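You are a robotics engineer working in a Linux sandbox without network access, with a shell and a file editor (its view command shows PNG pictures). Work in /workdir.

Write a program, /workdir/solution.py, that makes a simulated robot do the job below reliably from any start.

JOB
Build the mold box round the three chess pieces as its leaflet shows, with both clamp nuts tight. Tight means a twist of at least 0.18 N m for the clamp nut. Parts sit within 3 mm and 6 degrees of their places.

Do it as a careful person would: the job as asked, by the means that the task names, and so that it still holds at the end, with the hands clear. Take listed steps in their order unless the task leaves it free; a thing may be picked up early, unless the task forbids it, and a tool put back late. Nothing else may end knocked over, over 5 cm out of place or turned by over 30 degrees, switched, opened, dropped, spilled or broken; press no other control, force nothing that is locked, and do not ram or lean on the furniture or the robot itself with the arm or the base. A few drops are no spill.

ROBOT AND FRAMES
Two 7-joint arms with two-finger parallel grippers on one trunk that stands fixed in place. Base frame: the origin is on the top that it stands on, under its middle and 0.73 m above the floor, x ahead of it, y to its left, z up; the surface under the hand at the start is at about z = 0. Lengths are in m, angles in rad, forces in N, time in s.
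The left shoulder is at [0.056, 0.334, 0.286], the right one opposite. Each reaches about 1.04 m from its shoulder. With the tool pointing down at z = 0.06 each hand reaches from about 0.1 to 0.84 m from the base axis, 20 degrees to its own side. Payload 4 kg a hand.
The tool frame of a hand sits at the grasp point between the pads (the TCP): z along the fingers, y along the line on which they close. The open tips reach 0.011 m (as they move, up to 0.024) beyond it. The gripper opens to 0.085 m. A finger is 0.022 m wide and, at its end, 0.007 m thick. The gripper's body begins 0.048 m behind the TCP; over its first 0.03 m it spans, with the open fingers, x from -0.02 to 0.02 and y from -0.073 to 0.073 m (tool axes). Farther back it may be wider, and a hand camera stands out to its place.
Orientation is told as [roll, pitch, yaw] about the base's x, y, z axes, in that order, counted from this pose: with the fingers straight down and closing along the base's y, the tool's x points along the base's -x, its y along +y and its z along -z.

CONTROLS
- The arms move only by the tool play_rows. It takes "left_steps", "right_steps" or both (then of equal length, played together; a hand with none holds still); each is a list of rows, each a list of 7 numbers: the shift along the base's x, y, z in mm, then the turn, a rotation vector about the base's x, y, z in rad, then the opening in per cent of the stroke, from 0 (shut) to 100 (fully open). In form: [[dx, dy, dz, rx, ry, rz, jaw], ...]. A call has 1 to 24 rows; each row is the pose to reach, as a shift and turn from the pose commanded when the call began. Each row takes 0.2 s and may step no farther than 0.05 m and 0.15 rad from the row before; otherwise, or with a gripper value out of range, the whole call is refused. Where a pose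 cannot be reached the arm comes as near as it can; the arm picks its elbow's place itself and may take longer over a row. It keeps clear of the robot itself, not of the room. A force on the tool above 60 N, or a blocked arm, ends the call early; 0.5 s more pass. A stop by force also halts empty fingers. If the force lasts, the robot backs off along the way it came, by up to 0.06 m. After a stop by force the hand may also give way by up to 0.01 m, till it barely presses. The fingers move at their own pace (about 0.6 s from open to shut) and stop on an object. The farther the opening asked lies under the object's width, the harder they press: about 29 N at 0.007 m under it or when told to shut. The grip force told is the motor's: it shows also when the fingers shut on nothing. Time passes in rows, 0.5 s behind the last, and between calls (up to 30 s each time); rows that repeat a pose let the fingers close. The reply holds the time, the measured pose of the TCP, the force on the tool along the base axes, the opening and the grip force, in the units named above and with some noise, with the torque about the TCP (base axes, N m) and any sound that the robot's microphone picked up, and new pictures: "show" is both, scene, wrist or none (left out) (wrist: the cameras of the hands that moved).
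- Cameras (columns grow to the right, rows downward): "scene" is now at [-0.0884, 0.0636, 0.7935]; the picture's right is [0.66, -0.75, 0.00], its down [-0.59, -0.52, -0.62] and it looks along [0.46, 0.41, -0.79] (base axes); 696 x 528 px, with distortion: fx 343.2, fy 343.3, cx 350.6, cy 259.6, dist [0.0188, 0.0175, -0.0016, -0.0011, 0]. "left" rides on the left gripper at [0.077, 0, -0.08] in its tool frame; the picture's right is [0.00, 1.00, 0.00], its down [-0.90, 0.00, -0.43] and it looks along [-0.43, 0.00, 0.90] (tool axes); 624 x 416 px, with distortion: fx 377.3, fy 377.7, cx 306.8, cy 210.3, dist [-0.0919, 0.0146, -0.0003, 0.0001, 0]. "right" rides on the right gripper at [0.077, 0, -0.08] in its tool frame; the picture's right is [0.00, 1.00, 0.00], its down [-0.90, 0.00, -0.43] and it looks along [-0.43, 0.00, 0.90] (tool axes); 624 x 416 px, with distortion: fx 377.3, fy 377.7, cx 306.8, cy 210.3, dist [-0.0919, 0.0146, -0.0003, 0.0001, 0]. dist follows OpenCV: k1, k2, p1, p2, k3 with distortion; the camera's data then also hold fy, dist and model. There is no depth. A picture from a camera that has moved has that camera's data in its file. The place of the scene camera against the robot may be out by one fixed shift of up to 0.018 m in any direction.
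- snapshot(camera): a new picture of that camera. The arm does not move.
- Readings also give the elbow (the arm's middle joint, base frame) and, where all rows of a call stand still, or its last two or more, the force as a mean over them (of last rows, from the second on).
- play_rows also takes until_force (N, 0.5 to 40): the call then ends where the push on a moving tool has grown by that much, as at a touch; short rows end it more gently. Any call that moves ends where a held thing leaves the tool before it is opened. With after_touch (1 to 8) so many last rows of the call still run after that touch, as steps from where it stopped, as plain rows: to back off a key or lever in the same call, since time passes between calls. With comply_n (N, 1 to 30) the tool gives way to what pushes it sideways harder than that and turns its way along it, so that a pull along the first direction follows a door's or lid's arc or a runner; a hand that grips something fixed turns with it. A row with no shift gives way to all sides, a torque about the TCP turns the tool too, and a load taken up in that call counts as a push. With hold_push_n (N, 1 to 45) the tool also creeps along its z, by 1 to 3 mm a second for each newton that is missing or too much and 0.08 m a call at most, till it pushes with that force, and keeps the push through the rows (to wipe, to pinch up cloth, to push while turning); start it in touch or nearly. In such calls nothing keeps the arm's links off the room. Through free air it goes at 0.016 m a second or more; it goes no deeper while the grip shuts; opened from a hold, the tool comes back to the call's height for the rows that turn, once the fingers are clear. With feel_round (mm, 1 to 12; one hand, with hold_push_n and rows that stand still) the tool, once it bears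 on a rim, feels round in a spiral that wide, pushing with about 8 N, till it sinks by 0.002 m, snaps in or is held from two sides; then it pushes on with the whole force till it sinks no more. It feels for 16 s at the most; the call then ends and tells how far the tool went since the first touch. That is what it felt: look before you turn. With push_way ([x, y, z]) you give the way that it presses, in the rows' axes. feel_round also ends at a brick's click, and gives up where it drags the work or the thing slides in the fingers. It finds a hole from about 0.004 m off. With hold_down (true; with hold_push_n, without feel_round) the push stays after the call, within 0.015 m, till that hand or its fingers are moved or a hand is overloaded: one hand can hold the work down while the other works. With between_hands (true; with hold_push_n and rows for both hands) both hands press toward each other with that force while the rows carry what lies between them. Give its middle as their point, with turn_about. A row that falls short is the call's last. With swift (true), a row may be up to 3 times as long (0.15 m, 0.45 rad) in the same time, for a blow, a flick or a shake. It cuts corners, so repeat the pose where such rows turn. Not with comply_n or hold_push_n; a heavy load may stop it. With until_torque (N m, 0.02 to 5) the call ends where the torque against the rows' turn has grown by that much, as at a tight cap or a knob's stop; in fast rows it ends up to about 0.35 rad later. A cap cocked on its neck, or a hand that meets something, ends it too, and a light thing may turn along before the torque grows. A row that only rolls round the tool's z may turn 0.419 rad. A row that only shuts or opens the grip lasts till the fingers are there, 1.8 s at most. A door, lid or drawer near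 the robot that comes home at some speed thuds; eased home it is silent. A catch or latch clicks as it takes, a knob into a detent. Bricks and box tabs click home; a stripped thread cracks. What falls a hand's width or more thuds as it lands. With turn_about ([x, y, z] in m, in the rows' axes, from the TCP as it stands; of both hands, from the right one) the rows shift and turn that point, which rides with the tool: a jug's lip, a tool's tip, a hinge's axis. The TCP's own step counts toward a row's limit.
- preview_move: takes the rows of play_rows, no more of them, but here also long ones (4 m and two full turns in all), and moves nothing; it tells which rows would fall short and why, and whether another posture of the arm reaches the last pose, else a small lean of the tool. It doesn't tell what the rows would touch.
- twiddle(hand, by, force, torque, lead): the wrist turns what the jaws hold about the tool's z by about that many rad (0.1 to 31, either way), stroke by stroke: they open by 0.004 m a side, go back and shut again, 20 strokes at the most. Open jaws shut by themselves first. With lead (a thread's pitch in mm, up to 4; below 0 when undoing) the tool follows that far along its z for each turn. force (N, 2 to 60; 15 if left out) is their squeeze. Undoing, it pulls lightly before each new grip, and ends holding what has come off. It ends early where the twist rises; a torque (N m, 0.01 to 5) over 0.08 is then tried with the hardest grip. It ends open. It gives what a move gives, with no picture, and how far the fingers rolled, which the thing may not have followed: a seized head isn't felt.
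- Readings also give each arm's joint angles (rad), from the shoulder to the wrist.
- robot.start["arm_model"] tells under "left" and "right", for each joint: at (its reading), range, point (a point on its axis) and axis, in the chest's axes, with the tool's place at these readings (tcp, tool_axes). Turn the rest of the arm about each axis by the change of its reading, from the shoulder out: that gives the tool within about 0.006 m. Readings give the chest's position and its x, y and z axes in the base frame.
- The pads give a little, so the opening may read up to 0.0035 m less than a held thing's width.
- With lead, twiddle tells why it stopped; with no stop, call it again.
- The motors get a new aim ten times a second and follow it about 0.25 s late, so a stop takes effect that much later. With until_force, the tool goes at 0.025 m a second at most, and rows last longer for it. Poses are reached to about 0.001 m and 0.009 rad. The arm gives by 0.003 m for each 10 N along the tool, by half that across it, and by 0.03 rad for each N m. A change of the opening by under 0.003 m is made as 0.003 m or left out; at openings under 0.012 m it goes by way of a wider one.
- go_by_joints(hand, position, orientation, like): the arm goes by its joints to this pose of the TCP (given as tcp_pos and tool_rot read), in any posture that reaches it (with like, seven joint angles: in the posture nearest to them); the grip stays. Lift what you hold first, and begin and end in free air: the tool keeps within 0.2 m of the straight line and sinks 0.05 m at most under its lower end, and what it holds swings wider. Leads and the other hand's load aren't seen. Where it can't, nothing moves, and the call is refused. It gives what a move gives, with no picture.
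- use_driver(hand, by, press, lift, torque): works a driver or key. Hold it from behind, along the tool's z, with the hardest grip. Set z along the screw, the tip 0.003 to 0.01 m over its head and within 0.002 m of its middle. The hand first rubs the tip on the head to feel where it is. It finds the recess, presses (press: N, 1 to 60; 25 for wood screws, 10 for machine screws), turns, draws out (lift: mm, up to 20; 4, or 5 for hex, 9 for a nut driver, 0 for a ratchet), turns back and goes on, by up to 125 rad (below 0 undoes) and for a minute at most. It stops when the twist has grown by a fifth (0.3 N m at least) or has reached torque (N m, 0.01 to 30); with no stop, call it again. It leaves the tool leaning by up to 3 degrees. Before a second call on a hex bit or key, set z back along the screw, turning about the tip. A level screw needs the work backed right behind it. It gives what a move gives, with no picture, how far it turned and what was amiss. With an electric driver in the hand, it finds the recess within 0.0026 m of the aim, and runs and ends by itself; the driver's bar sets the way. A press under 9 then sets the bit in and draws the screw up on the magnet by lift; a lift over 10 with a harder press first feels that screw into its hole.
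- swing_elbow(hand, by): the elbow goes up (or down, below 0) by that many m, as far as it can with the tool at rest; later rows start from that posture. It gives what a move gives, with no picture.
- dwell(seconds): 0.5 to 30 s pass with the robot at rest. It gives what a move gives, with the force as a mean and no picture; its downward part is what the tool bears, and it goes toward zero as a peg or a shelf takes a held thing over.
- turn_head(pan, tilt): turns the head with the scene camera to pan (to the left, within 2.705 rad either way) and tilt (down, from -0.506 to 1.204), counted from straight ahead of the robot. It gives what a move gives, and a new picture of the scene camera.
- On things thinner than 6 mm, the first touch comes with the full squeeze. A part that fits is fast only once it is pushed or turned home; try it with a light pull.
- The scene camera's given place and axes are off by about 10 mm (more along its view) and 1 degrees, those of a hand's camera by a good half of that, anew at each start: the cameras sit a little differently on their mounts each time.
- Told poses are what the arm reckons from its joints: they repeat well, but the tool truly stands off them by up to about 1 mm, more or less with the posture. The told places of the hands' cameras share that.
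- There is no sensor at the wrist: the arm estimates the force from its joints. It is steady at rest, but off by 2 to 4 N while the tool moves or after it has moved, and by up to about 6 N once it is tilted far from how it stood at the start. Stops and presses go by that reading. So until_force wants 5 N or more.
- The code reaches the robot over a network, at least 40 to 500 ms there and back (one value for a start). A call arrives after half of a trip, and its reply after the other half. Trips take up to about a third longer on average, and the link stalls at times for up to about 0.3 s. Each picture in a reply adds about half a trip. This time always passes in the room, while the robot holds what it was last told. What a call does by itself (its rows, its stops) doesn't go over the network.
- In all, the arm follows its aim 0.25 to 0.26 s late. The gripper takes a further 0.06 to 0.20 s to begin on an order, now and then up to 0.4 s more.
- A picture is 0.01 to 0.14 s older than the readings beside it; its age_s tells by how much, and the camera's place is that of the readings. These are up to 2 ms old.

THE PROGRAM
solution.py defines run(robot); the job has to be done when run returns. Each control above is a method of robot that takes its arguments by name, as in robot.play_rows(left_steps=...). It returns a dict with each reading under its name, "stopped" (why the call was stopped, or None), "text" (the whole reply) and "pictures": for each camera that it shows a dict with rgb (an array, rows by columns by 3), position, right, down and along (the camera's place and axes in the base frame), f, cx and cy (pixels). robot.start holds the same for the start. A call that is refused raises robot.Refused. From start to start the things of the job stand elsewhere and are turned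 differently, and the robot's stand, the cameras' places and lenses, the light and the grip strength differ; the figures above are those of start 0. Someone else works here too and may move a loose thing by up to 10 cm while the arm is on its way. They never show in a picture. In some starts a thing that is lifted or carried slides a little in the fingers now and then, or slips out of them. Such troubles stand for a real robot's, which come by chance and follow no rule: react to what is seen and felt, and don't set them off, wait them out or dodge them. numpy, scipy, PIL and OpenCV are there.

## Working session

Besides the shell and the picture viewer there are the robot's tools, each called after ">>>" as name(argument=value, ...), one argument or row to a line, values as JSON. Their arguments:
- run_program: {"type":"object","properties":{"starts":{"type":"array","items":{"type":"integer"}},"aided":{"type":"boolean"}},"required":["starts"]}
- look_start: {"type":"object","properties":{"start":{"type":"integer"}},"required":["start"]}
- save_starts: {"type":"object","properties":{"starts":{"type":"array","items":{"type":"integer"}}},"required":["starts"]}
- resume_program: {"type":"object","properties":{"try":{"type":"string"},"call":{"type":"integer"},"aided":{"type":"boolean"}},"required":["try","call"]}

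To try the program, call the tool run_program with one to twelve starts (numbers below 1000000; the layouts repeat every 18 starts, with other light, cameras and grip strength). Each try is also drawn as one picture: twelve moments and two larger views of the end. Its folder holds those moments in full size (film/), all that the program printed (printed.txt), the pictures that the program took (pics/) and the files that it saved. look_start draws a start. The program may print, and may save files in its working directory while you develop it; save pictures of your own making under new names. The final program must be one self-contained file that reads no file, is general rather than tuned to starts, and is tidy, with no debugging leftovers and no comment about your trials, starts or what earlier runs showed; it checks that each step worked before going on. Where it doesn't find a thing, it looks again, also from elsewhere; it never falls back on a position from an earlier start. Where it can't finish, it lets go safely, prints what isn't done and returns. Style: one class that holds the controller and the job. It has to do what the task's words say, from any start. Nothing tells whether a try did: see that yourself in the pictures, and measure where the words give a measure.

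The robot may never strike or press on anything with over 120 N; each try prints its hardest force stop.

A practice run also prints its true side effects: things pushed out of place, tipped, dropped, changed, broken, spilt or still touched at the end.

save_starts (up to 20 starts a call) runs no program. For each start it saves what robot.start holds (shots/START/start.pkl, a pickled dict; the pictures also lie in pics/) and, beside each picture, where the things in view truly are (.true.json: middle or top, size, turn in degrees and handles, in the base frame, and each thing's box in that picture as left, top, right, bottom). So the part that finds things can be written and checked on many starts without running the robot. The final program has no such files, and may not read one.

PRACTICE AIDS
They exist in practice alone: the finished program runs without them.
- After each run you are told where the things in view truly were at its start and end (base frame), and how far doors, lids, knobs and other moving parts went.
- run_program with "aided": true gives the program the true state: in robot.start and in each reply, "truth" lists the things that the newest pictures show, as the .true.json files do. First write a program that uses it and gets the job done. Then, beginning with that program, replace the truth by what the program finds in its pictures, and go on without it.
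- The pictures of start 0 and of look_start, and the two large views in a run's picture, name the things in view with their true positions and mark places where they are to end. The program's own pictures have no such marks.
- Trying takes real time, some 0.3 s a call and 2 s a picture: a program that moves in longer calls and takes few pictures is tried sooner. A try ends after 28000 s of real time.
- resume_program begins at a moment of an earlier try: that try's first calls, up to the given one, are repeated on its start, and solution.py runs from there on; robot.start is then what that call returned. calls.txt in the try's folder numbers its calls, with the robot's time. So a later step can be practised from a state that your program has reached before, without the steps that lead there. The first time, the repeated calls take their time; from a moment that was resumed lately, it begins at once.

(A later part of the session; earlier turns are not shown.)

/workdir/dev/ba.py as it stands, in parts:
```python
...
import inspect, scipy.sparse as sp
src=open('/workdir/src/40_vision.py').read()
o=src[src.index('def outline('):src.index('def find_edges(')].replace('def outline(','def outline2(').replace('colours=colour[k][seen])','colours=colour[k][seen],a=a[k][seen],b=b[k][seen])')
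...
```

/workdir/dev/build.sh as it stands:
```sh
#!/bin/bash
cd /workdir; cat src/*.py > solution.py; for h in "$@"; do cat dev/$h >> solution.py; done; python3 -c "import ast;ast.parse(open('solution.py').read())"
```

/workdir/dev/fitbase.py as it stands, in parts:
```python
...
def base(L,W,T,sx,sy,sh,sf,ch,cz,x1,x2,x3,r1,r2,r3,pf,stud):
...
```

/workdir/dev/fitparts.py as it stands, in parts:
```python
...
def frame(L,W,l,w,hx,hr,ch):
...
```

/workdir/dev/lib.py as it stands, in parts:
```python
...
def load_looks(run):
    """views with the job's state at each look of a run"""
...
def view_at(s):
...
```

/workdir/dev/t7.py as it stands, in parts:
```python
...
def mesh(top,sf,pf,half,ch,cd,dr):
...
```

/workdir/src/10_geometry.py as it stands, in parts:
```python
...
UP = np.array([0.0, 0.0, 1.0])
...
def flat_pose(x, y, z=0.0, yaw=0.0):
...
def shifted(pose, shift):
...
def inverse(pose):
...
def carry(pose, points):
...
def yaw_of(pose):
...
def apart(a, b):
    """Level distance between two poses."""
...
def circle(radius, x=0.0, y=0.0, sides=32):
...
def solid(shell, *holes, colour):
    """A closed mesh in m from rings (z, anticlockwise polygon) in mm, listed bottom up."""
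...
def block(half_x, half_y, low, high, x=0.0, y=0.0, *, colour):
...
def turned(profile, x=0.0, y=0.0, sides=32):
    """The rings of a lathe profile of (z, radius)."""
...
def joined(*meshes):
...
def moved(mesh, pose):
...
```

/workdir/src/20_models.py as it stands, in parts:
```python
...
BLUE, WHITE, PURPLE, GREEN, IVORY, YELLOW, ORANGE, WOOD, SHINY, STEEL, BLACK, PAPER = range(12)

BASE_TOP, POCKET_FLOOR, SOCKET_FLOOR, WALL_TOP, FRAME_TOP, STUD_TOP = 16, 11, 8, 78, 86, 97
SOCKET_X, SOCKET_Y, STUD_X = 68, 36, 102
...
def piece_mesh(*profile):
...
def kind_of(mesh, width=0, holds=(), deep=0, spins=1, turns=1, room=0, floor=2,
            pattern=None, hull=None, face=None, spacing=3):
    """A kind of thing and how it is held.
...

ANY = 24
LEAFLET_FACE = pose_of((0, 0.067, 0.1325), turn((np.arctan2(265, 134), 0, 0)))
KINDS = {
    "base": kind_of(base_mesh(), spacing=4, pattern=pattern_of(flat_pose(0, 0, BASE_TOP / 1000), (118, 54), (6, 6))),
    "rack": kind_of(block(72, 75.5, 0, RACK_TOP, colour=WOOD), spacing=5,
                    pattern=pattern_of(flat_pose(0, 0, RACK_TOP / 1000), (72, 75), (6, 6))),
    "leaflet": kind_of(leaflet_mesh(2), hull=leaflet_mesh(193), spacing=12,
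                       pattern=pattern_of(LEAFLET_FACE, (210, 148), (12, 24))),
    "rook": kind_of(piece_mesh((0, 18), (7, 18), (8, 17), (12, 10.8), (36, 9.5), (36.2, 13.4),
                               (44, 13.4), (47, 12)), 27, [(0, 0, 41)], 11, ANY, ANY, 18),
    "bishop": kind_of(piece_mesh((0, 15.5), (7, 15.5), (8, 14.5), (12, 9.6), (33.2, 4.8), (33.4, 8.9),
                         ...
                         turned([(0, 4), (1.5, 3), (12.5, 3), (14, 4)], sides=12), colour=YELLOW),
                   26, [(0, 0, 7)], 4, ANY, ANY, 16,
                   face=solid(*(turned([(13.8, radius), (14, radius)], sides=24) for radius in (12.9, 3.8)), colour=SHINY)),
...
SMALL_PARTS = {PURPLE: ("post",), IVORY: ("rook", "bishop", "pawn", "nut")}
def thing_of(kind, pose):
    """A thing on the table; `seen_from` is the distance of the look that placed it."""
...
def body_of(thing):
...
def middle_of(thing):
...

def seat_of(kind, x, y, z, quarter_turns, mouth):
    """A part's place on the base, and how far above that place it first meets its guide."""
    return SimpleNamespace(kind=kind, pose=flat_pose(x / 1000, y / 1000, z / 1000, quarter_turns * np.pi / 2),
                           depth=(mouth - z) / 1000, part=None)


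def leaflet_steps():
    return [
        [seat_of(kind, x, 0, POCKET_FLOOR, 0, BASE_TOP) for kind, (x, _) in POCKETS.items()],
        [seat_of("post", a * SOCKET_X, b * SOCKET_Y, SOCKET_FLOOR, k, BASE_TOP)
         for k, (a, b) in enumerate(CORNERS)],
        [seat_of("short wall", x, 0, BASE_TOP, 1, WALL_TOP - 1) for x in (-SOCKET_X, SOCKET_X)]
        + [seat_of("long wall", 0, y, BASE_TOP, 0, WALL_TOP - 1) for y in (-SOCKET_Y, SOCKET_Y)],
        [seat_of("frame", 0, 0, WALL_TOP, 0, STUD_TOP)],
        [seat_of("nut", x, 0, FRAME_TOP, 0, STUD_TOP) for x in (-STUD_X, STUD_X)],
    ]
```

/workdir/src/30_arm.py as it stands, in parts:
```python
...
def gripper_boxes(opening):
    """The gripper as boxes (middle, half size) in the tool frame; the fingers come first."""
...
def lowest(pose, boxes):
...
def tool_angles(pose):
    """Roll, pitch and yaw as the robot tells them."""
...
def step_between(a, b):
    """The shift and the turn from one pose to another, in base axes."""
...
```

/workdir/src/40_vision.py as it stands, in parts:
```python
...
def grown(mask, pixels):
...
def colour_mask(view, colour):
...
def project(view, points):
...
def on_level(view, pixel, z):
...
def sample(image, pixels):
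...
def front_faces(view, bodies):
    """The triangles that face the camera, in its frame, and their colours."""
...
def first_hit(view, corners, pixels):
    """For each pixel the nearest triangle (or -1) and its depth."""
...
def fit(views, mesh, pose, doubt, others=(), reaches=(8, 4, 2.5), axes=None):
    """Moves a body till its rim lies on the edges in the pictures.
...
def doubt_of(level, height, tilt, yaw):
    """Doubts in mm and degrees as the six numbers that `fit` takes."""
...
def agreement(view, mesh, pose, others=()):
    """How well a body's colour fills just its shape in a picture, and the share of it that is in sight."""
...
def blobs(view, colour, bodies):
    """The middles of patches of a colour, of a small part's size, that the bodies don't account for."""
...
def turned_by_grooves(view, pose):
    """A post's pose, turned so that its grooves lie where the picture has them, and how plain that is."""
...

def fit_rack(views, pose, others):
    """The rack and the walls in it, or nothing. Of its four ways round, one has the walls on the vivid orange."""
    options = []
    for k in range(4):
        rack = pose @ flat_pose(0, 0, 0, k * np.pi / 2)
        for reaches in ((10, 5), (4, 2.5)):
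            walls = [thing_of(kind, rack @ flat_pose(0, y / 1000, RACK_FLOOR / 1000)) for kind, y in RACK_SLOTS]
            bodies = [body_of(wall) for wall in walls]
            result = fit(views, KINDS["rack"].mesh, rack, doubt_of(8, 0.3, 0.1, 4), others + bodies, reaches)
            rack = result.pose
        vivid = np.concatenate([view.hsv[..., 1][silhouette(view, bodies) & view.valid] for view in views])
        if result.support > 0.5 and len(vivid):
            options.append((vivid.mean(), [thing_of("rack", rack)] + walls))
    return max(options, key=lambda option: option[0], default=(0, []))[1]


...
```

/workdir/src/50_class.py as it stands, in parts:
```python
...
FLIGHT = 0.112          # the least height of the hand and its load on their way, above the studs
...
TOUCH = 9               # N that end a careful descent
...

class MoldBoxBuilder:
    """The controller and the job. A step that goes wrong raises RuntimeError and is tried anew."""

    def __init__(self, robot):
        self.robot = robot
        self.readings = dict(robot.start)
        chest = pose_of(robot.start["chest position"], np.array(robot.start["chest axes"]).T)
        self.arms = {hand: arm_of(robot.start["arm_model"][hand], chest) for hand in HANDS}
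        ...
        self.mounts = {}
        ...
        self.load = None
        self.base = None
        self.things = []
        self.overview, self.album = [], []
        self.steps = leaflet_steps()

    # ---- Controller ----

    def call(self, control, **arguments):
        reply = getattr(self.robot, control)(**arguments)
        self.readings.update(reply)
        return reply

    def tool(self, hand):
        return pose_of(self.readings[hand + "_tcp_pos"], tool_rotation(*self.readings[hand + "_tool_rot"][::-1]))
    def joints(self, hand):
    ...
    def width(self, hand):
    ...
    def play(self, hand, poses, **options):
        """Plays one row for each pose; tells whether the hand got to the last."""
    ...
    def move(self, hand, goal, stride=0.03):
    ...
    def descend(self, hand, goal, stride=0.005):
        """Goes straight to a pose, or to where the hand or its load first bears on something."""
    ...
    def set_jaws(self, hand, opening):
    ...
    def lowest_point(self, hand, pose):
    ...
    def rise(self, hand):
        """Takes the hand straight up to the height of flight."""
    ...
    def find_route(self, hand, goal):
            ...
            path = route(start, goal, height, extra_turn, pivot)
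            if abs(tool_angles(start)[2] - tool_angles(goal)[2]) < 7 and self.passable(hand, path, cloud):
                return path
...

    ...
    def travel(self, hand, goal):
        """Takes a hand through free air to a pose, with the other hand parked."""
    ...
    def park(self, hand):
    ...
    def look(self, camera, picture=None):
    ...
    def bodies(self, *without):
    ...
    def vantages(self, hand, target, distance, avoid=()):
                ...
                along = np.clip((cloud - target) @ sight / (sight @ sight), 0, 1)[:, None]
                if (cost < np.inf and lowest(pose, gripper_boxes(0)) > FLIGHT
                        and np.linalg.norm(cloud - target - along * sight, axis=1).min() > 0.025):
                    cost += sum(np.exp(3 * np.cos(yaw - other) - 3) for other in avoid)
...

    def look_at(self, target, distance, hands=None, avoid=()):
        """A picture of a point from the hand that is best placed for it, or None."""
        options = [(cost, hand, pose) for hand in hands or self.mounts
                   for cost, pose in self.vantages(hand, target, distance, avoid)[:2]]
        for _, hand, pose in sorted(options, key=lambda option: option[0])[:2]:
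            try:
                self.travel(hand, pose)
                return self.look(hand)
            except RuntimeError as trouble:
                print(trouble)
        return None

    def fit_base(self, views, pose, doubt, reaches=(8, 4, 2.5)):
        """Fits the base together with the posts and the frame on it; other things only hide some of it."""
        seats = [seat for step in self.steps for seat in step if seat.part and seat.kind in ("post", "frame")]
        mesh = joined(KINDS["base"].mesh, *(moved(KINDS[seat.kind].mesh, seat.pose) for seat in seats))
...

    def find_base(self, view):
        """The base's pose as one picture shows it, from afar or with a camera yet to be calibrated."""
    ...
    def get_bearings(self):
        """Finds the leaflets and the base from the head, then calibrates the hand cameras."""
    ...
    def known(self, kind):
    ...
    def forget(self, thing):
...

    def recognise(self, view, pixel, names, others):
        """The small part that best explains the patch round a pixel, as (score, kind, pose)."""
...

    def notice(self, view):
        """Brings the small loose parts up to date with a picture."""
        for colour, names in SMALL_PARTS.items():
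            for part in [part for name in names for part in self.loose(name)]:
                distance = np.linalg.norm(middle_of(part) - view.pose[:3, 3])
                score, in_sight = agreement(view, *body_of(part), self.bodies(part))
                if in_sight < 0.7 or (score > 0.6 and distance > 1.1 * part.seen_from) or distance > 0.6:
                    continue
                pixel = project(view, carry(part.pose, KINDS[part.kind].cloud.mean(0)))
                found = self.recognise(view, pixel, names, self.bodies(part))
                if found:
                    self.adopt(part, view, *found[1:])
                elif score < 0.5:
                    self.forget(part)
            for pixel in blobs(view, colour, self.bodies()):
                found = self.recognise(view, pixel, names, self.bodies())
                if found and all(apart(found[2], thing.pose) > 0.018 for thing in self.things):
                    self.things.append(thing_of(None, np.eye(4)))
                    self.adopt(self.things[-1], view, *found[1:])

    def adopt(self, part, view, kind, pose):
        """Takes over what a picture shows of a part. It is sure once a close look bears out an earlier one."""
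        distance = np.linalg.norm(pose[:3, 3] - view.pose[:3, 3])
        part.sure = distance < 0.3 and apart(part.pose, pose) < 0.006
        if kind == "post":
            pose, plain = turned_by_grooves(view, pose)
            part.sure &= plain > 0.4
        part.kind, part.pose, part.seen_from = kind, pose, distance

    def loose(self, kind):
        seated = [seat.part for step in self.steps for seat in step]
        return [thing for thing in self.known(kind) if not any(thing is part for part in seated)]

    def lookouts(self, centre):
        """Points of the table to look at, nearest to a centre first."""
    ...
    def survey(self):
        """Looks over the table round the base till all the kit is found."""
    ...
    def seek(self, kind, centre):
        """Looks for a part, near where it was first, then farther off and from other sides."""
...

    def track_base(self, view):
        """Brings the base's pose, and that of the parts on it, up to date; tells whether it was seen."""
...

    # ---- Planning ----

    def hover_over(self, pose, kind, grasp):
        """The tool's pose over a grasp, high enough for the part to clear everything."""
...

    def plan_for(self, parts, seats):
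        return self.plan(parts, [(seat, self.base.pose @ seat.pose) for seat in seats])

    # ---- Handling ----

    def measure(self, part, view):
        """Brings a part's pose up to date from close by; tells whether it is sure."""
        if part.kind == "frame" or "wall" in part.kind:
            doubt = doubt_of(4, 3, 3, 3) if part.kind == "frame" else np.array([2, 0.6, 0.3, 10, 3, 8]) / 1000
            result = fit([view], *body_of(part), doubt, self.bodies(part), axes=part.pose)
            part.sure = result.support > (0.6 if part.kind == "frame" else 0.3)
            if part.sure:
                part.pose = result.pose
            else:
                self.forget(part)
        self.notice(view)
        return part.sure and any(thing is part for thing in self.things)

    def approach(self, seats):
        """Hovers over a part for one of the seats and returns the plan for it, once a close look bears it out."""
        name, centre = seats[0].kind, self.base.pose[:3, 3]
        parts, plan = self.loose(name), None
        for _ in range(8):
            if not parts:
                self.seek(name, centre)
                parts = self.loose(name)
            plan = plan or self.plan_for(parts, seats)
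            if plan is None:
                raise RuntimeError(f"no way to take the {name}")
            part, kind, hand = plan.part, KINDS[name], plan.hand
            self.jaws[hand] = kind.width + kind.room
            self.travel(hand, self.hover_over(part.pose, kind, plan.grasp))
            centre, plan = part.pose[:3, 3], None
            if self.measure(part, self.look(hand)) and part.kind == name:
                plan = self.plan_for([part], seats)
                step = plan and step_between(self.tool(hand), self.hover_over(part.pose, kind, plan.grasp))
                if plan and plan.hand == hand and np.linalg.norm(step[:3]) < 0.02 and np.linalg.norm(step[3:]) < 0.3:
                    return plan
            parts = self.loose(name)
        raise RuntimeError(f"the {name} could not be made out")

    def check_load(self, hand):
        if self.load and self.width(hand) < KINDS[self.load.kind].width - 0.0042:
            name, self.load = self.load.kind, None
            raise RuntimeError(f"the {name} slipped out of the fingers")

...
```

View /workdir/v/a.png

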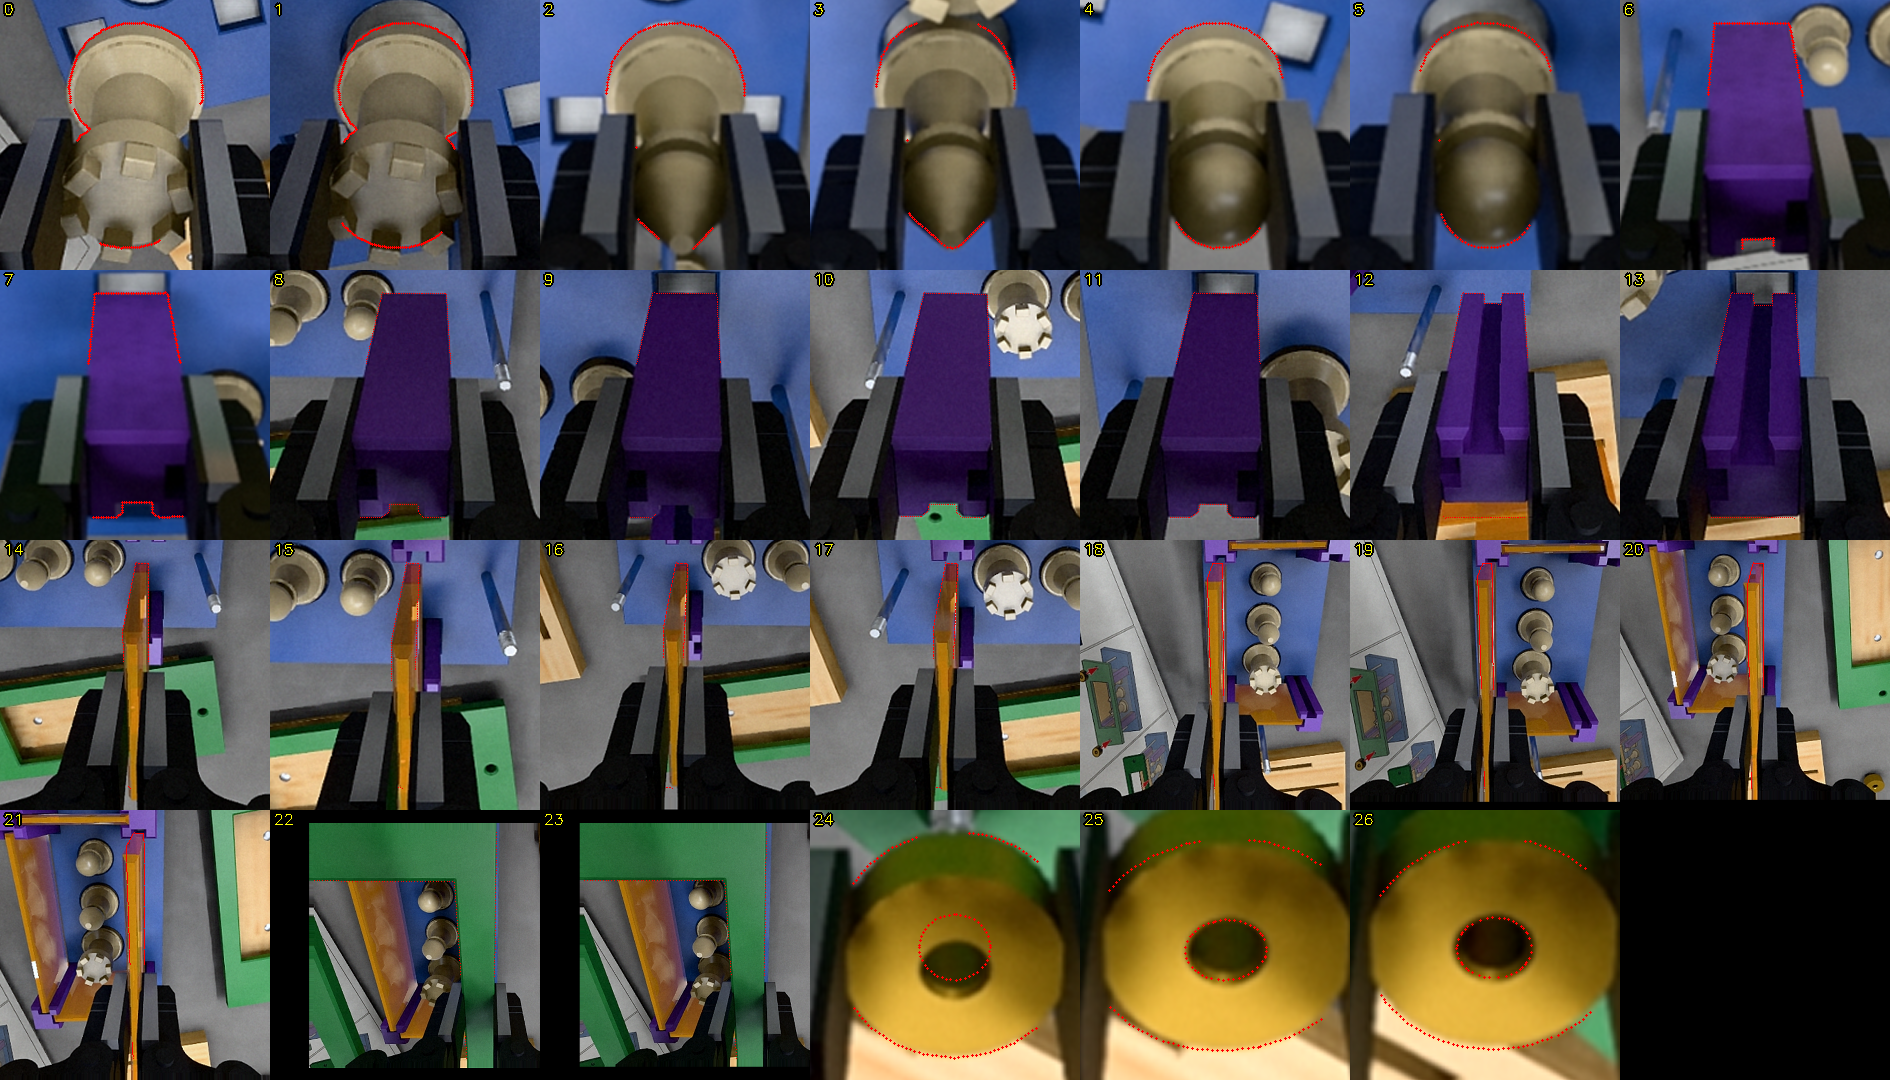

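```bash
cd /workdir; python - <<'E'
p='src/50_class.py'; s=open(p).read()
def between(a,b,new):
    global s
    i=s.index(a); j=s.index(b,i) if b else len(s)
    s=s[:i]+new+s[j:]
between("PITCH = ","class MoldBox",'''KIT_RADIUS = 0.55       # how far from the base the kit's parts are looked for
PITCH = 1.0             # mm a turn, of the studs' thread
SNUG, TIGHT = 0.12, 0.3  # N m
SETBACKS = 14           # how many steps may go wrong before the job is given up


''')
s=s.replace("        self.things = []\n        self.overview","        self.things, self.spots = [], []\n        self.overview")
s=s.replace("        self.steps = leaflet_steps()\n","        self.steps = leaflet_steps()\n        self.seats = [seat for step in self.steps for seat in step]\n")
s=s.replace("""        reply = getattr(self.robot, control)(**arguments)
""","""        try:
            reply = getattr(self.robot, control)(**arguments)
        except self.robot.Refused as refusal:
            raise RuntimeError(f"{control} was refused: {refusal}") from refusal
""")
s=s.replace("if abs(tool_angles(start)[2] - tool_angles(goal)[2]) < 7 and self.passable","if self.passable")
s=s.replace("seats = [seat for step in self.steps for seat in step if seat.part and seat.kind in","seats = [seat for seat in self.seats if seat.part and seat.kind in")
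s=s.replace("""                if (cost < np.inf and lowest(pose, gripper_boxes(0)) > FLIGHT
""","""                if (cost < np.inf and self.lowest_point(hand, pose) > FLIGHT
""")
s=s.replace("""        options = [(cost, hand, pose) for hand in hands or self.mounts
""","""        options = [(cost, hand, pose) for hand in hands or ([self.active] if self.load else self.mounts)
""")
s=s.replace("""            except RuntimeError as trouble:
                print(trouble)
        return None
""","""            except RuntimeError as trouble:
                if hands is None and loaded and not self.load:
                    raise
                print(trouble)
        return None
""").replace("""        for _, hand, pose in sorted(options, key=lambda option: option[0])[:2]:
""","""        loaded = self.load
        for _, hand, pose in sorted(options, key=lambda option: option[0])[:2]:
""").replace("if hands is None and loaded and not self.load:","if loaded and not self.load:")

between("    def recognise(","    def lookouts(",'''    def notice(self, view):
        """Brings the small loose parts up to date with a picture."""
        for colour, names in SMALL_PARTS.items():
            for part in [part for name in names for part in self.loose(name)]:
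                distance = np.linalg.norm(middle_of(part) - view.pose[:3, 3])
                score, in_sight = agreement(view, *body_of(part), self.bodies(part))
                if in_sight < 0.7 or (score > 0.6 and distance > 1.1 * part.seen_from) or distance > 0.6:
                    continue
                pixel = project(view, carry(part.pose, KINDS[part.kind].cloud.mean(0)))
                found = recognise(view, pixel, names, part.pose[2, 3], self.bodies(part))
                if found:
                    self.adopt(part, view, *found)
                elif score < 0.5 or (distance < 0.3 and not part.sure):
                    self.forget(part)
            for pixel in blobs(view, colour, self.bodies()):
                found = recognise(view, pixel, names, 0.0, self.bodies())
                if (found and apart(found[1], self.base.pose) < KIT_RADIUS
                        and all(apart(found[1], thing.pose) > 0.018 for thing in self.things)):
                    self.things.append(thing_of(None, np.eye(4)))
                    self.adopt(self.things[-1], view, *found)

    def adopt(self, part, view, kind, pose):
        """Takes over what a picture shows of a part. It is sure once a close look bears out an earlier one."""
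        distance = np.linalg.norm(pose[:3, 3] - view.pose[:3, 3])
        part.sure = distance < 0.3 and apart(part.pose, pose) < 0.006
        if kind == "post":
            pose, plain = turned_by_grooves(view, pose)
            part.sure &= plain > 0.4
        part.kind, part.pose, part.seen_from = kind, pose, distance

    def loose(self, kind):
        return [thing for thing in self.known(kind) if not any(thing is seat.part for seat in self.seats)]

''')
between("    def track_base(","    # ---- Planning",'''    def track_base(self, view, guess=None):
        """Brings the base's pose, and that of the parts on it, up to date; tells whether it was seen."""
        result = self.fit_base([view], self.base.pose if guess is None else guess, doubt_of(2, 0.4, 0.1, 1))
        if result.support < 0.55 or result.count < 40:
            return False
        pose = flat_pose(*result.pose[:2, 3], 0, yaw_of(result.pose))
        for part in (seat.part for seat in self.seats if seat.part):
            part.pose = pose @ inverse(self.base.pose) @ part.pose
        self.base.pose = pose
        return True

    def watch_base(self):
        """A picture of the whole base from above; the base is searched for if it has been moved."""
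        yaws = []
        for distance in (0.3, 0.36, 0.42):
            view = self.look_at(self.base.pose[:3, 3], distance, avoid=yaws)
            if view is not None:
                yaws.append(tool_angles(self.tool(view.camera))[2])
                if self.track_base(view) or self.track_base(view, self.find_base(view).pose):
                    return view
        raise RuntimeError("the mold base was not found")

    def sits(self, seat, view):
        """Whether a picture shows a seat's part in place, or None where too little of it is in sight."""
        part, others = seat.part, self.bodies(seat.part)
        if "wall" in seat.kind:
            return shows_wall(view, part, others)
        result = fit([view], KINDS[seat.kind].face, part.pose, doubt_of(1.5, 0.5, 0.5, 1.5), others, (6, 3, 2.5))
        if result.count < 40:
            return None
        return result.support > 0.45 and apart(result.pose, part.pose) < 0.0025

''')
between("    def plan_for(","    # ---- Handling",'''    def plan_for(self, parts, seats):
        """A plan to take a part to a seat, or else to a spot on the table from where that can be done."""
        targets = [(seat, self.base.pose @ seat.pose) for seat in seats]
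        plan = self.plan(parts, targets)
        for spot in self.free_spots(parts) if plan is None else ():
            stops = [thing_of(parts[0].kind, flat_pose(*spot, 0, yaw)) for yaw in (0, np.pi / 4, np.pi / 2, np.pi)]
            stops = [stop for stop in stops[:4 if parts[0].kind == "post" else 1] if self.plan([stop], targets)]
            plan = stops and self.plan(parts, [(None, stop.pose) for stop in stops])
            if plan:
                break
        return plan

    def free_spots(self, without):
        """Places where small parts stood and that are clear now, the easiest to reach first."""
        cloud = self.cloud("left", without)[:, :2]
        spots = [spot for spot in self.spots if np.linalg.norm(cloud - spot, axis=1).min() > 0.035]
        return sorted(spots, key=lambda spot: min(abs(np.linalg.norm(spot - arm.shoulder[:2]) - 0.45)
                                                  for arm in self.arms.values()))

''')
between("    def measure(",None,'''    def measure(self, part, view):
        """Brings a part's pose up to date from close by; tells whether it is sure."""
        if "wall" in part.kind:
            rack = min(self.known("rack"), key=lambda rack: apart(rack.pose, part.pose))
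            result = fit([view], *body_of(rack), doubt_of(2, 0.4, 0.1, 0.5), self.bodies(rack))
            part.sure = result.support > 0.5
            if part.sure:
                shift = flat_pose(*result.pose[:2, 3], 0, yaw_of(result.pose)) @ inverse(rack.pose)
                for thing in [rack] + self.loose("long wall") + self.loose("short wall"):
                    thing.pose = shift @ thing.pose
        elif part.kind == "frame":
            result = fit([view], *body_of(part), doubt_of(4, 2, 3, 3), self.bodies(part), axes=part.pose)
            part.sure = result.support > 0.6
            if part.sure:
                part.pose = result.pose
            else:
                self.forget(part)
        self.notice(view)
        return part.sure and any(thing is part for thing in self.things)

    def approach(self, seats):
        """Hovers over a part for one of the seats and returns the plan for it, once a close look bears it out."""
        name, centre = seats[0].kind, self.base.pose[:3, 3]
        plan = None
        for _ in range(8):
            if not self.loose(name):
                self.seek(name, centre)
            plan = plan or self.plan_for(self.loose(name), seats)
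            if not plan:
                for part in self.loose(name):
                    self.forget(part)
                raise RuntimeError(f"there is no way to take the {name}")
            part, kind, hand = plan.part, KINDS[name], plan.hand
            self.jaws[hand] = kind.width + kind.room
            self.travel(hand, self.hover_over(part.pose, kind, plan.grasp))
            centre, tried, plan = part.pose[:3, 3], plan.name, None
            if self.measure(part, self.look(hand)) and part.kind == name:
                plan = self.plan_for([part], seats)
                step = plan and step_between(self.tool(hand), self.hover_over(part.pose, kind, plan.grasp))
                if plan and plan.hand == hand and np.linalg.norm(step[:3]) < 0.02 and np.linalg.norm(step[3:]) < 0.3:
                    return plan
            else:
                part.failed.append(tried)
        raise RuntimeError(f"the {name} could not be made out")

    def check_load(self, hand):
        if self.load and self.width(hand) < KINDS[self.load.kind].width - 0.0042:
            name, self.load = self.load.kind, None
            raise RuntimeError(f"the {name} slipped out of the fingers")

    def reach_round(self, hand, part, grasp):
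        """Lets the open fingers down round a part."""
        goal = part.pose @ grasp
        self.descend(hand, goal)
        if np.linalg.norm(self.tool(hand)[:3, 3] - goal[:3, 3]) > 0.0035:
            raise RuntimeError(f"the fingers did not get round the {part.kind}")

    def pick(self, plan):
        hand, part, kind = plan.hand, plan.part, KINDS[plan.part.kind]
        goal, seen = part.pose @ plan.grasp, part.pose
        top = carry(part.pose, kind.mesh.points)[:, 2].max()
        part.failed.append(plan.name)
        self.move(hand, self.hover_over(part.pose, kind, plan.grasp))
        self.descend(hand, shifted(goal, UP * (top + 0.012 - lowest(goal, gripper_boxes(kind.width)))), 0.01)
        if not shows_part(self.look(hand), part, self.bodies(part)):
            part.sure = False
            raise RuntimeError(f"the {part.kind} is not where it was")
        self.reach_round(hand, part, plan.grasp)
        self.set_jaws(hand, 0)
        if not -0.0042 < self.width(hand) - kind.width < 0.002:
            raise RuntimeError(f"the fingers did not close on the {part.kind}")
        self.forget(part)
        part.failed.pop()
        self.load, part.home = part, seen
        part.grip = part.taken = inverse(self.tool(hand)) @ part.pose
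        if part.kind == "frame":
            self.things.append(thing_of("rest", flat_pose(*seen[:2, 3], 0, yaw_of(seen))))
        elif seen[2, 3] < 0.001:
            self.spots.append(seen[:2, 3])
        self.rise(hand)
        self.check_load(hand)

    def feel_grip(self, hand, view):
        """Brings the load's pose in the fingers up to date; it is taken to have slid only where that is plain."""
        part, tool = self.load, self.tool(hand)
        face, others = KINDS[part.kind].face, self.bodies(part)
        result = fit([view], face, tool @ part.taken, np.array([1.5, 0.8, 0.4, 2, 3, 2]) / 1000, others, axes=tool)
        if result.support < 0.6:
            slid = fit([view], face, tool @ part.taken, np.array([4, 1, 5, 4, 80, 4]) / 1000, others,
                       (20, 12, 6, 3, 2.5), axes=tool)
            if slid.support > max(0.6, result.support + 0.2):
                result, part.taken = slid, inverse(tool) @ slid.pose
        if result.support > 0.5:
            part.grip = inverse(tool) @ result.pose
        return result

    def insert(self, plan):
        """Carries the load to its seat and lets it down into it."""
        hand, part, seat = plan.hand, self.load, plan.seat
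        way = inverse(self.base.pose) @ plan.target

        def goal(height):
            return shifted(self.base.pose @ way, UP * height) @ inverse(part.grip)

        def seated():
            self.check_load(hand)
            return (self.tool(hand) @ part.grip)[2, 3] - seat.pose[2, 3] - seat.stop < min(0.005, (seat.depth - seat.stop) / 2)

        high = max(FLIGHT - seat.pose[2, 3], seat.depth + 0.015)
        self.travel(hand, goal(high))
        for _ in range(3):
            for height in (seat.depth + 0.012, seat.depth + 0.004):
                view = self.look(hand)
                if not self.track_base(view):
                    self.watch_base()
                    self.travel(hand, goal(high))
                    view = self.look(hand)
                    self.track_base(view)
                self.feel_grip(hand, view)
                self.move(hand, goal(height), 0.012)
                self.check_load(hand)
            self.descend(hand, goal(seat.stop - 0.0015), 0.003)
            if not seated():
                self.play(hand, [self.tool(hand)] * 2, hold_push_n=TOUCH, feel_round=3, push_way=[0, 0, -1])
                self.descend(hand, shifted(self.tool(hand), UP * (goal(seat.stop - 0.0015) - self.tool(hand))[2, 3]), 0.003)
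            if seated():
                return
            self.move(hand, shifted(self.tool(hand), UP * (goal(high) - self.tool(hand))[2, 3]), 0.012)
        raise RuntimeError(f"the {part.kind} did not go into its seat")

    def release(self, hand):
        part, kind = self.load, KINDS[self.load.kind]
        part.pose, self.load = self.tool(hand) @ part.grip, None
        self.things.append(part)
        self.set_jaws(hand, kind.width + kind.room * 0.7)

    def set_down(self, hand, pose):
        """Puts the load down at a pose off the base, or right below if the hand finds no way there."""
        part = self.load
        try:
            self.travel(hand, self.hover_over(pose, KINDS[part.kind], inverse(part.grip)))
            self.feel_grip(hand, self.look(hand))
        except RuntimeError:
            if not self.load:
                raise
            pose = shifted(self.tool(hand) @ part.grip, -UP * self.lowest_point(hand, self.tool(hand)))
        goal = pose @ inverse(part.grip)
        self.descend(hand, shifted(goal, UP * 0.02), 0.01)
        self.descend(hand, shifted(goal, UP * -0.0015), 0.003)
        self.check_load(hand)
        self.release(hand)
        part.pose, part.sure, part.seen_from = pose, False, np.inf
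        self.rise(hand)

    def let_go(self):
        """Frees the working hand; a part that is still in it goes back to where it was taken from."""
        hand = self.active
        if self.load:
            self.set_down(hand, self.load.home)
        elif hand:
            if self.jaws[hand] == 0:
                self.set_jaws(hand, self.width(hand) + 0.014)
            self.rise(hand)

    # ---- The clamp nuts ----

    def twiddle(self, hand, turns, torque):
        """Turns the nut between the fingers; returns how far, in turns, and whether it got to the torque."""
        reply = self.call("twiddle", hand=hand, by=2 * np.pi * turns, force=20, torque=torque, lead=PITCH)
        self.jaws[hand] = self.width(hand)
        if reply["stopped"] and "twist" not in reply["stopped"]:
            raise RuntimeError(f"the nut could not be turned: {reply['stopped']}")
        return abs(reply["fingers rolled"]) / (2 * np.pi), bool(reply["stopped"])

    def roll(self, hand, angle, **options):
        tool, count = self.tool(hand), int(abs(angle) / 0.3) + 1
        self.play(hand, [tool @ flat_pose(0, 0, 0, angle * (k + 1) / count) for k in range(count)], **options)

    def start_nut(self, hand):
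        """Lets the held nut take the thread and runs it down till it stands just clear of the frame."""
        self.roll(hand, 0.5 * np.sign(self.joints(hand)[6] or 1), hold_push_n=6)
        self.release(hand)
        self.twiddle(hand, 4.75, SNUG)

    def take_nut(self, seat):
        """Brings open fingers round a nut on its stud; returns the hand."""
        kind = KINDS["nut"]
        plan = self.plan([seat.part], [(seat, seat.part.pose)])
        if not plan:
            raise RuntimeError("there is no way to the nut")
        self.jaws[plan.hand] = kind.width + 0.012
        for _ in range(3):
            self.travel(plan.hand, self.hover_over(seat.part.pose, kind, plan.grasp))
            if self.track_base(self.look(plan.hand)):
                self.move(plan.hand, shifted(seat.part.pose @ plan.grasp, UP * 0.016))
                self.reach_round(plan.hand, seat.part, plan.grasp)
                return plan.hand
            self.watch_base()
        raise RuntimeError("the mold box could not be made out over the nut")

    def screw_down(self, hand, torque):
        """Turns the nut between the fingers till it takes a torque; returns the turns that this took."""
        total = 0
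        for _ in range(4):
            turns, stopped = self.twiddle(hand, 2, torque)
            total += turns
            if stopped:
                return total
        raise RuntimeError("the nut does not get tight")

    def clamp(self):
        """Tightens the nuts in turn; a single one would lever the frame up over the nearer wall."""
        first, second = sorted(self.steps[-1], key=lambda seat: -apart(seat.part.pose, self.tool(self.active)))
        hand = self.take_nut(second)
        self.screw_down(hand, SNUG)
        self.twiddle(hand, -0.4, SNUG)
        self.let_go()
        for visit, seat in enumerate([first, second] * 3):
            turns = self.screw_down(self.take_nut(seat), TIGHT)
            self.let_go()
            if visit >= 2 and turns < 0.15:
                self.tight = True
                return
        raise RuntimeError("the nuts do not stay tight")

    # ---- The steps ----

    def fill(self, seats):
        """Brings a part to one of the seats, which are all of one kind, or one stop nearer to them."""
        plan = self.approach(seats)
        hand, part, seat = plan.hand, plan.part, plan.seat
        self.pick(plan)
        if seat is None:
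            self.set_down(hand, plan.target)
            return
        self.insert(plan)
        if part.kind == "nut":
            self.start_nut(hand)
        else:
            self.release(hand)
        seat.part, part.pose = part, self.base.pose @ seat.pose
        self.rise(hand)
        view = self.look(hand)
        if not (self.track_base(view) and self.sits(seat, view)):
            self.inspect()

    def inspect(self):
        """Looks at the parts on the base; a seat whose part is plainly not in it is free again."""
        doubtful = [seat for seat in self.seats if seat.part]
        misses = {id(seat): 0 for seat in doubtful}
        yaws = []
        for _ in range(3):
            view = self.watch_base(yaws)
            for seat in list(doubtful):
                verdict = self.sits(seat, view)
                misses[id(seat)] += verdict is False
                if verdict:
                    doubtful = [other for other in doubtful if other is not seat]
            if not any(misses[id(seat)] for seat in doubtful):
                return
        for seat in doubtful:
            if misses[id(seat)] >= 2:
                print(f"a {seat.kind} is not in its seat")
                self.forget(seat.part)
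                seat.part = None

    def advance(self):
        """Does the next thing that the job needs; tells whether there was one."""
        free = [seat for seat in self.seats if seat.part is None]
        if not self.mounts:
            self.get_bearings()
            self.survey()
        elif free:
            self.fill([seat for seat in free if seat.kind == free[0].kind])
        elif not self.tight:
            self.clamp()
            self.inspect()
        else:
            return False
        return True

    def run(self):
        for setback in range(SETBACKS):
            try:
                self.let_go()
                if setback and self.mounts:
                    self.inspect()
                while self.advance():
                    pass
                break
            except RuntimeError as trouble:
                print(trouble)
        try:
            self.let_go()
            if self.active:
                self.park(self.active)
        except RuntimeError as trouble:
            print(trouble)
        undone = [f"a {seat.kind} is not in place" for seat in self.seats if seat.part is None]
        undone += [] if self.tight else ["the clamp nuts are not tight"]
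        print("Not done: " + "; ".join(undone) if undone else "The mold box is built and clamped.")


def run(robot):
    MoldBoxBuilder(robot).run()
''')
s=s.replace('''    def watch_base(self):
        """A picture of the whole base from above; the base is searched for if it has been moved."""
        yaws = []
''','''    def watch_base(self, yaws):
        """A picture of the whole base, unlike the yaws given; the base is searched for if it has been moved."""
''').replace("self.watch_base()","self.watch_base([])")
s=s.replace("        self.base = None\n","        self.base = None\n        self.tight = False\n")
open(p,'w').write(s)

p='src/40_vision.py'; s=open(p).read()
between("def fit_rack(","def fit_rack(",'''def has_bore(view, pose):
    """Whether the top of a nut at this pose is darker in its middle."""
    bore, ring = (np.median(sample(view.rgb, project(view, carry(pose, np.c_[circle(radius), np.full(32, 14)] / 1000))[None])
                            .sum(2)) for radius in (1.8, 8))
    return bore < 0.7 * ring


def recognise(view, pixel, names, z, others):
    """The upright small part that best explains the patch round a pixel, as (kind, pose), or None."""
    options = []
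    for name in names:
        kind = KINDS[name]
        spot = on_level(view, pixel, z + kind.cloud[:, 2].mean())
        for yaw in (0, 0.52, 1.05) if name == "post" else (0,):
            doubt = doubt_of(8, 0.2, 0.05, 15 if name == "post" else 0.01)
            result = fit([view], kind.mesh, flat_pose(*spot[:2], z, yaw), doubt, others, (10, 5, 2.5))
            if name == "nut":
                result = fit([view], kind.face, result.pose, doubt, others, (4, 3, 2.5))
            score, in_sight = agreement(view, kind.mesh, result.pose, others)
            if in_sight < 0.6 or score < 0.65 or result.support < 0.4:
                continue
            if name != "nut":
                options.append((score - 0.15 * result.miss, name, result.pose))
            elif result.support > 0.65 and has_bore(view, result.pose):
                return name, result.pose
    return max(options, key=lambda option: option[0])[1:] if options else None


def shows_wall(view, wall, others):
    """Whether a wall's top edge is where it should be, or None where it is hidden."""
    kind = KINDS[wall.kind]
    points = carry(wall.pose, np.linspace(-0.85, 0.85, 21)[:, None] * [kind.half[0], 0, 0] + 2 * kind.middle)
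    pixels = project(view, points)
    depths = first_hit(view, front_faces(view, others + view.fingers)[0], pixels)[1]
    seen = (sample(view.valid, pixels[None])[0] > 0.9) & (depths > carry(inverse(view.pose), points)[:, 2] - 0.002)
    vivid = colour_mask(view, ORANGE) & (view.hsv[..., 1] > 0.6)
    return bool(sample(grown(vivid, 1), pixels[None])[0, seen].mean() > 0.4) if seen.sum() > 8 else None


def shows_part(view, part, others):
    """Whether a picture from close above bears out a loose part's pose, which is refined by it."""
    if "wall" in part.kind:
        return shows_wall(view, part, others) is not False
    result = fit([view], KINDS[part.kind].face, part.pose, doubt_of(1.2, 0.3, 0.1, 1), others, (6, 3, 2.5))
    if result.support > 0.6:
        part.pose = result.pose
    return result.support > 0.4 or result.count < 30


''')
open(p,'w').write(s)

p='src/20_models.py'; s=open(p).read()
s=s.replace('''    "leaflet": kind_of(''','''    "rest": kind_of(block(112, 48, 0, 12, colour=WOOD), spacing=5),
    "leaflet": kind_of(''')
s=s.replace("26, [(0, 0, 7)], 4, ANY","26, [(0, 0, 7)], 2.5, ANY")
between("def seat_of(","def leaflet_steps",'''def seat_of(kind, x, y, z, quarter_turns, mouth, stop=None):
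    """A part's place on the base, and how far above that it first meets its guide and stops sliding in."""
    return SimpleNamespace(kind=kind, pose=flat_pose(x / 1000, y / 1000, z / 1000, quarter_turns * np.pi / 2),
                           depth=(mouth - z) / 1000, stop=((stop or z) - z) / 1000, part=None)


''')
s=s.replace('seat_of("nut", x, 0, FRAME_TOP, 0, STUD_TOP)','seat_of("nut", x, 0, FRAME_TOP, 0, STUD_TOP, THREAD_TOP)')
s=s.replace("BASE_TOP, POCKET_FLOOR, SOCKET_FLOOR, WALL_TOP, FRAME_TOP, STUD_TOP = 16, 11, 8, 78, 86, 97","SOCKET_FLOOR, POCKET_FLOOR, BASE_TOP, WALL_TOP, FRAME_TOP, THREAD_TOP, STUD_TOP = 8, 11, 16, 78, 86, 92, 97")
s=s.replace('''    "rook": kind_of(piece_mesh((0, 18), (7, 18), (8, 17), (12, 10.8), (36, 9.5), (36.2, 13.4),
                               (44, 13.4), (47, 12)), 27, [(0, 0, 41)], 11, ANY, ANY, 18),''','''    "rook": kind_of(piece_mesh(*ROOK_STEM, (44, 13.5), (47, 12)), 27, [(0, 0, 41)], 11, ANY, ANY, 18,
                    face=joined(piece_mesh(*ROOK_STEM, (40, 13.5)), solid(turned([(40, 14), (49, 14)]), colour=BLACK))),''')
s=s.replace("ANY = 24\n","ANY = 24\nROOK_STEM = ((0, 18), (7, 18), (8, 17), (12, 10.8), (36, 9.5), (36.2, 13.5))\n")
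open(p,'w').write(s)
E
dev/build.sh; python -c "import solution"
cd dev; cat > t10.py <<'E'
# classification of all small parts and seat checks on recorded looks
from lib import *
NAMES={"resin rook":"rook","resin bishop":"bishop","resin pawn":"pawn","corner post":"post","clamp nut":"nut","small thumb nut":"thumb"}
M=pickle.load(open('ba.pkl','rb'))['mounts']
for s in load_looks('006'):
    if s['camera']=='scene': continue
    v=view_at(s); v.pose=v.told@M[v.camera]
    big=[(KINDS[t['kind']].mesh,t['pose']) for t in s['things'] if t['kind'] in ('base','rack','frame','long wall','short wall','leaflet') or t['pose'][2,3]>0.005]
    if s['load']: continue
    out=[]
    for colour,names in SMALL_PARTS.items():
        for px in blobs(v,colour,big):
            f=recognise(v,px,names,0,big)
            if f:
                m=carry(f[1],KINDS[f[0]].middle); t=min(s['truth'],key=lambda t:np.linalg.norm(m-t['centre'])); e=np.linalg.norm(m-t['centre'])*1000
                ok=NAMES.get(t['name'])==f[0] and e<5
                out.append(f[0]+(f':{e:.1f}' if ok else f' WRONG({t["name"]} {e:.0f} at {m[:2].round(2)} d={np.linalg.norm(m-v.pose[:3,3]):.2f})'))
    print(s['n'],' '.join(out))
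E
time python t10.py
```

```text
13 
17 
19 post:0.7 post:0.8 pawn:0.4
22 post:1.3 pawn:0.9
29 post:1.0 post:0.5 pawn:0.8
32 post:1.2 pawn:1.0 nut:1.5
35 post:2.1
39 post:3.3 pawn:1.4
41 post:1.4 post:1.4 nut:1.2 nut:1.9 rook:1.9
44 post:1.1 post:1.3 post:1.4 rook:2.0 nut:1.6 nut:1.7
46 nut:1.3
48 nut:1.1
51 post:0.9 post:0.5 post:1.2 nut:1.6 rook WRONG(clamp nut 17 at [ 0.1  -0.02] d=0.42) rook:1.6 pawn:0.7
54 post:1.2 nut WRONG(resin pawn 16 at [ 0.35 -0.14] d=0.48)
56 post:1.0 post:0.8 post:1.3 post:1.1 rook:1.6 pawn:1.1 bishop:0.7
58 nut:0.9
60 post:0.7 post:1.1 post:0.7 post:0.8 rook:2.9 pawn:1.1 bishop:1.0
62 nut:0.7
64 post:0.7 post:3.5 pawn:0.9 bishop:0.8
70 
73 
76 nut WRONG(resin bishop 22 at [ 0.42 -0.31] d=0.52)
78 
83 post:1.0 post:0.9 bishop:0.9 pawn:0.7 nut WRONG(small thumb nut 84 at [ 0.31 -0.63] d=0.46) nut WRONG(small thumb nut 127 at [ 0.31 -0.7 ] d=0.49) rook:1.5
90 post:0.6 post:0.9 post:0.6 post:0.9 rook:1.6 nut:0.7 pawn:1.1
104 
111 post:1.6 bishop:1.4
126 pawn:1.2
129 post:0.6 post:1.3 pawn:0.6
143 post:1.4
145 post:0.7 post:1.1 post:0.7 nut:1.5
160 
168 post:1.3 post:0.7 post:0.5 nut:1.1
182 
186 post:0.7 post:0.8
200 
203 post:0.7 nut:1.2
217 
220 
234 
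236 nut:0.5
250 
252 
266 
268 
282 
284 nut:0.8
298 
304 
306 rook WRONG(small thumb nut 81 at [ 0.31 -0.65] d=0.21)
real	0m16.743s
user	0m29.997s
sys	0m0.128s
```

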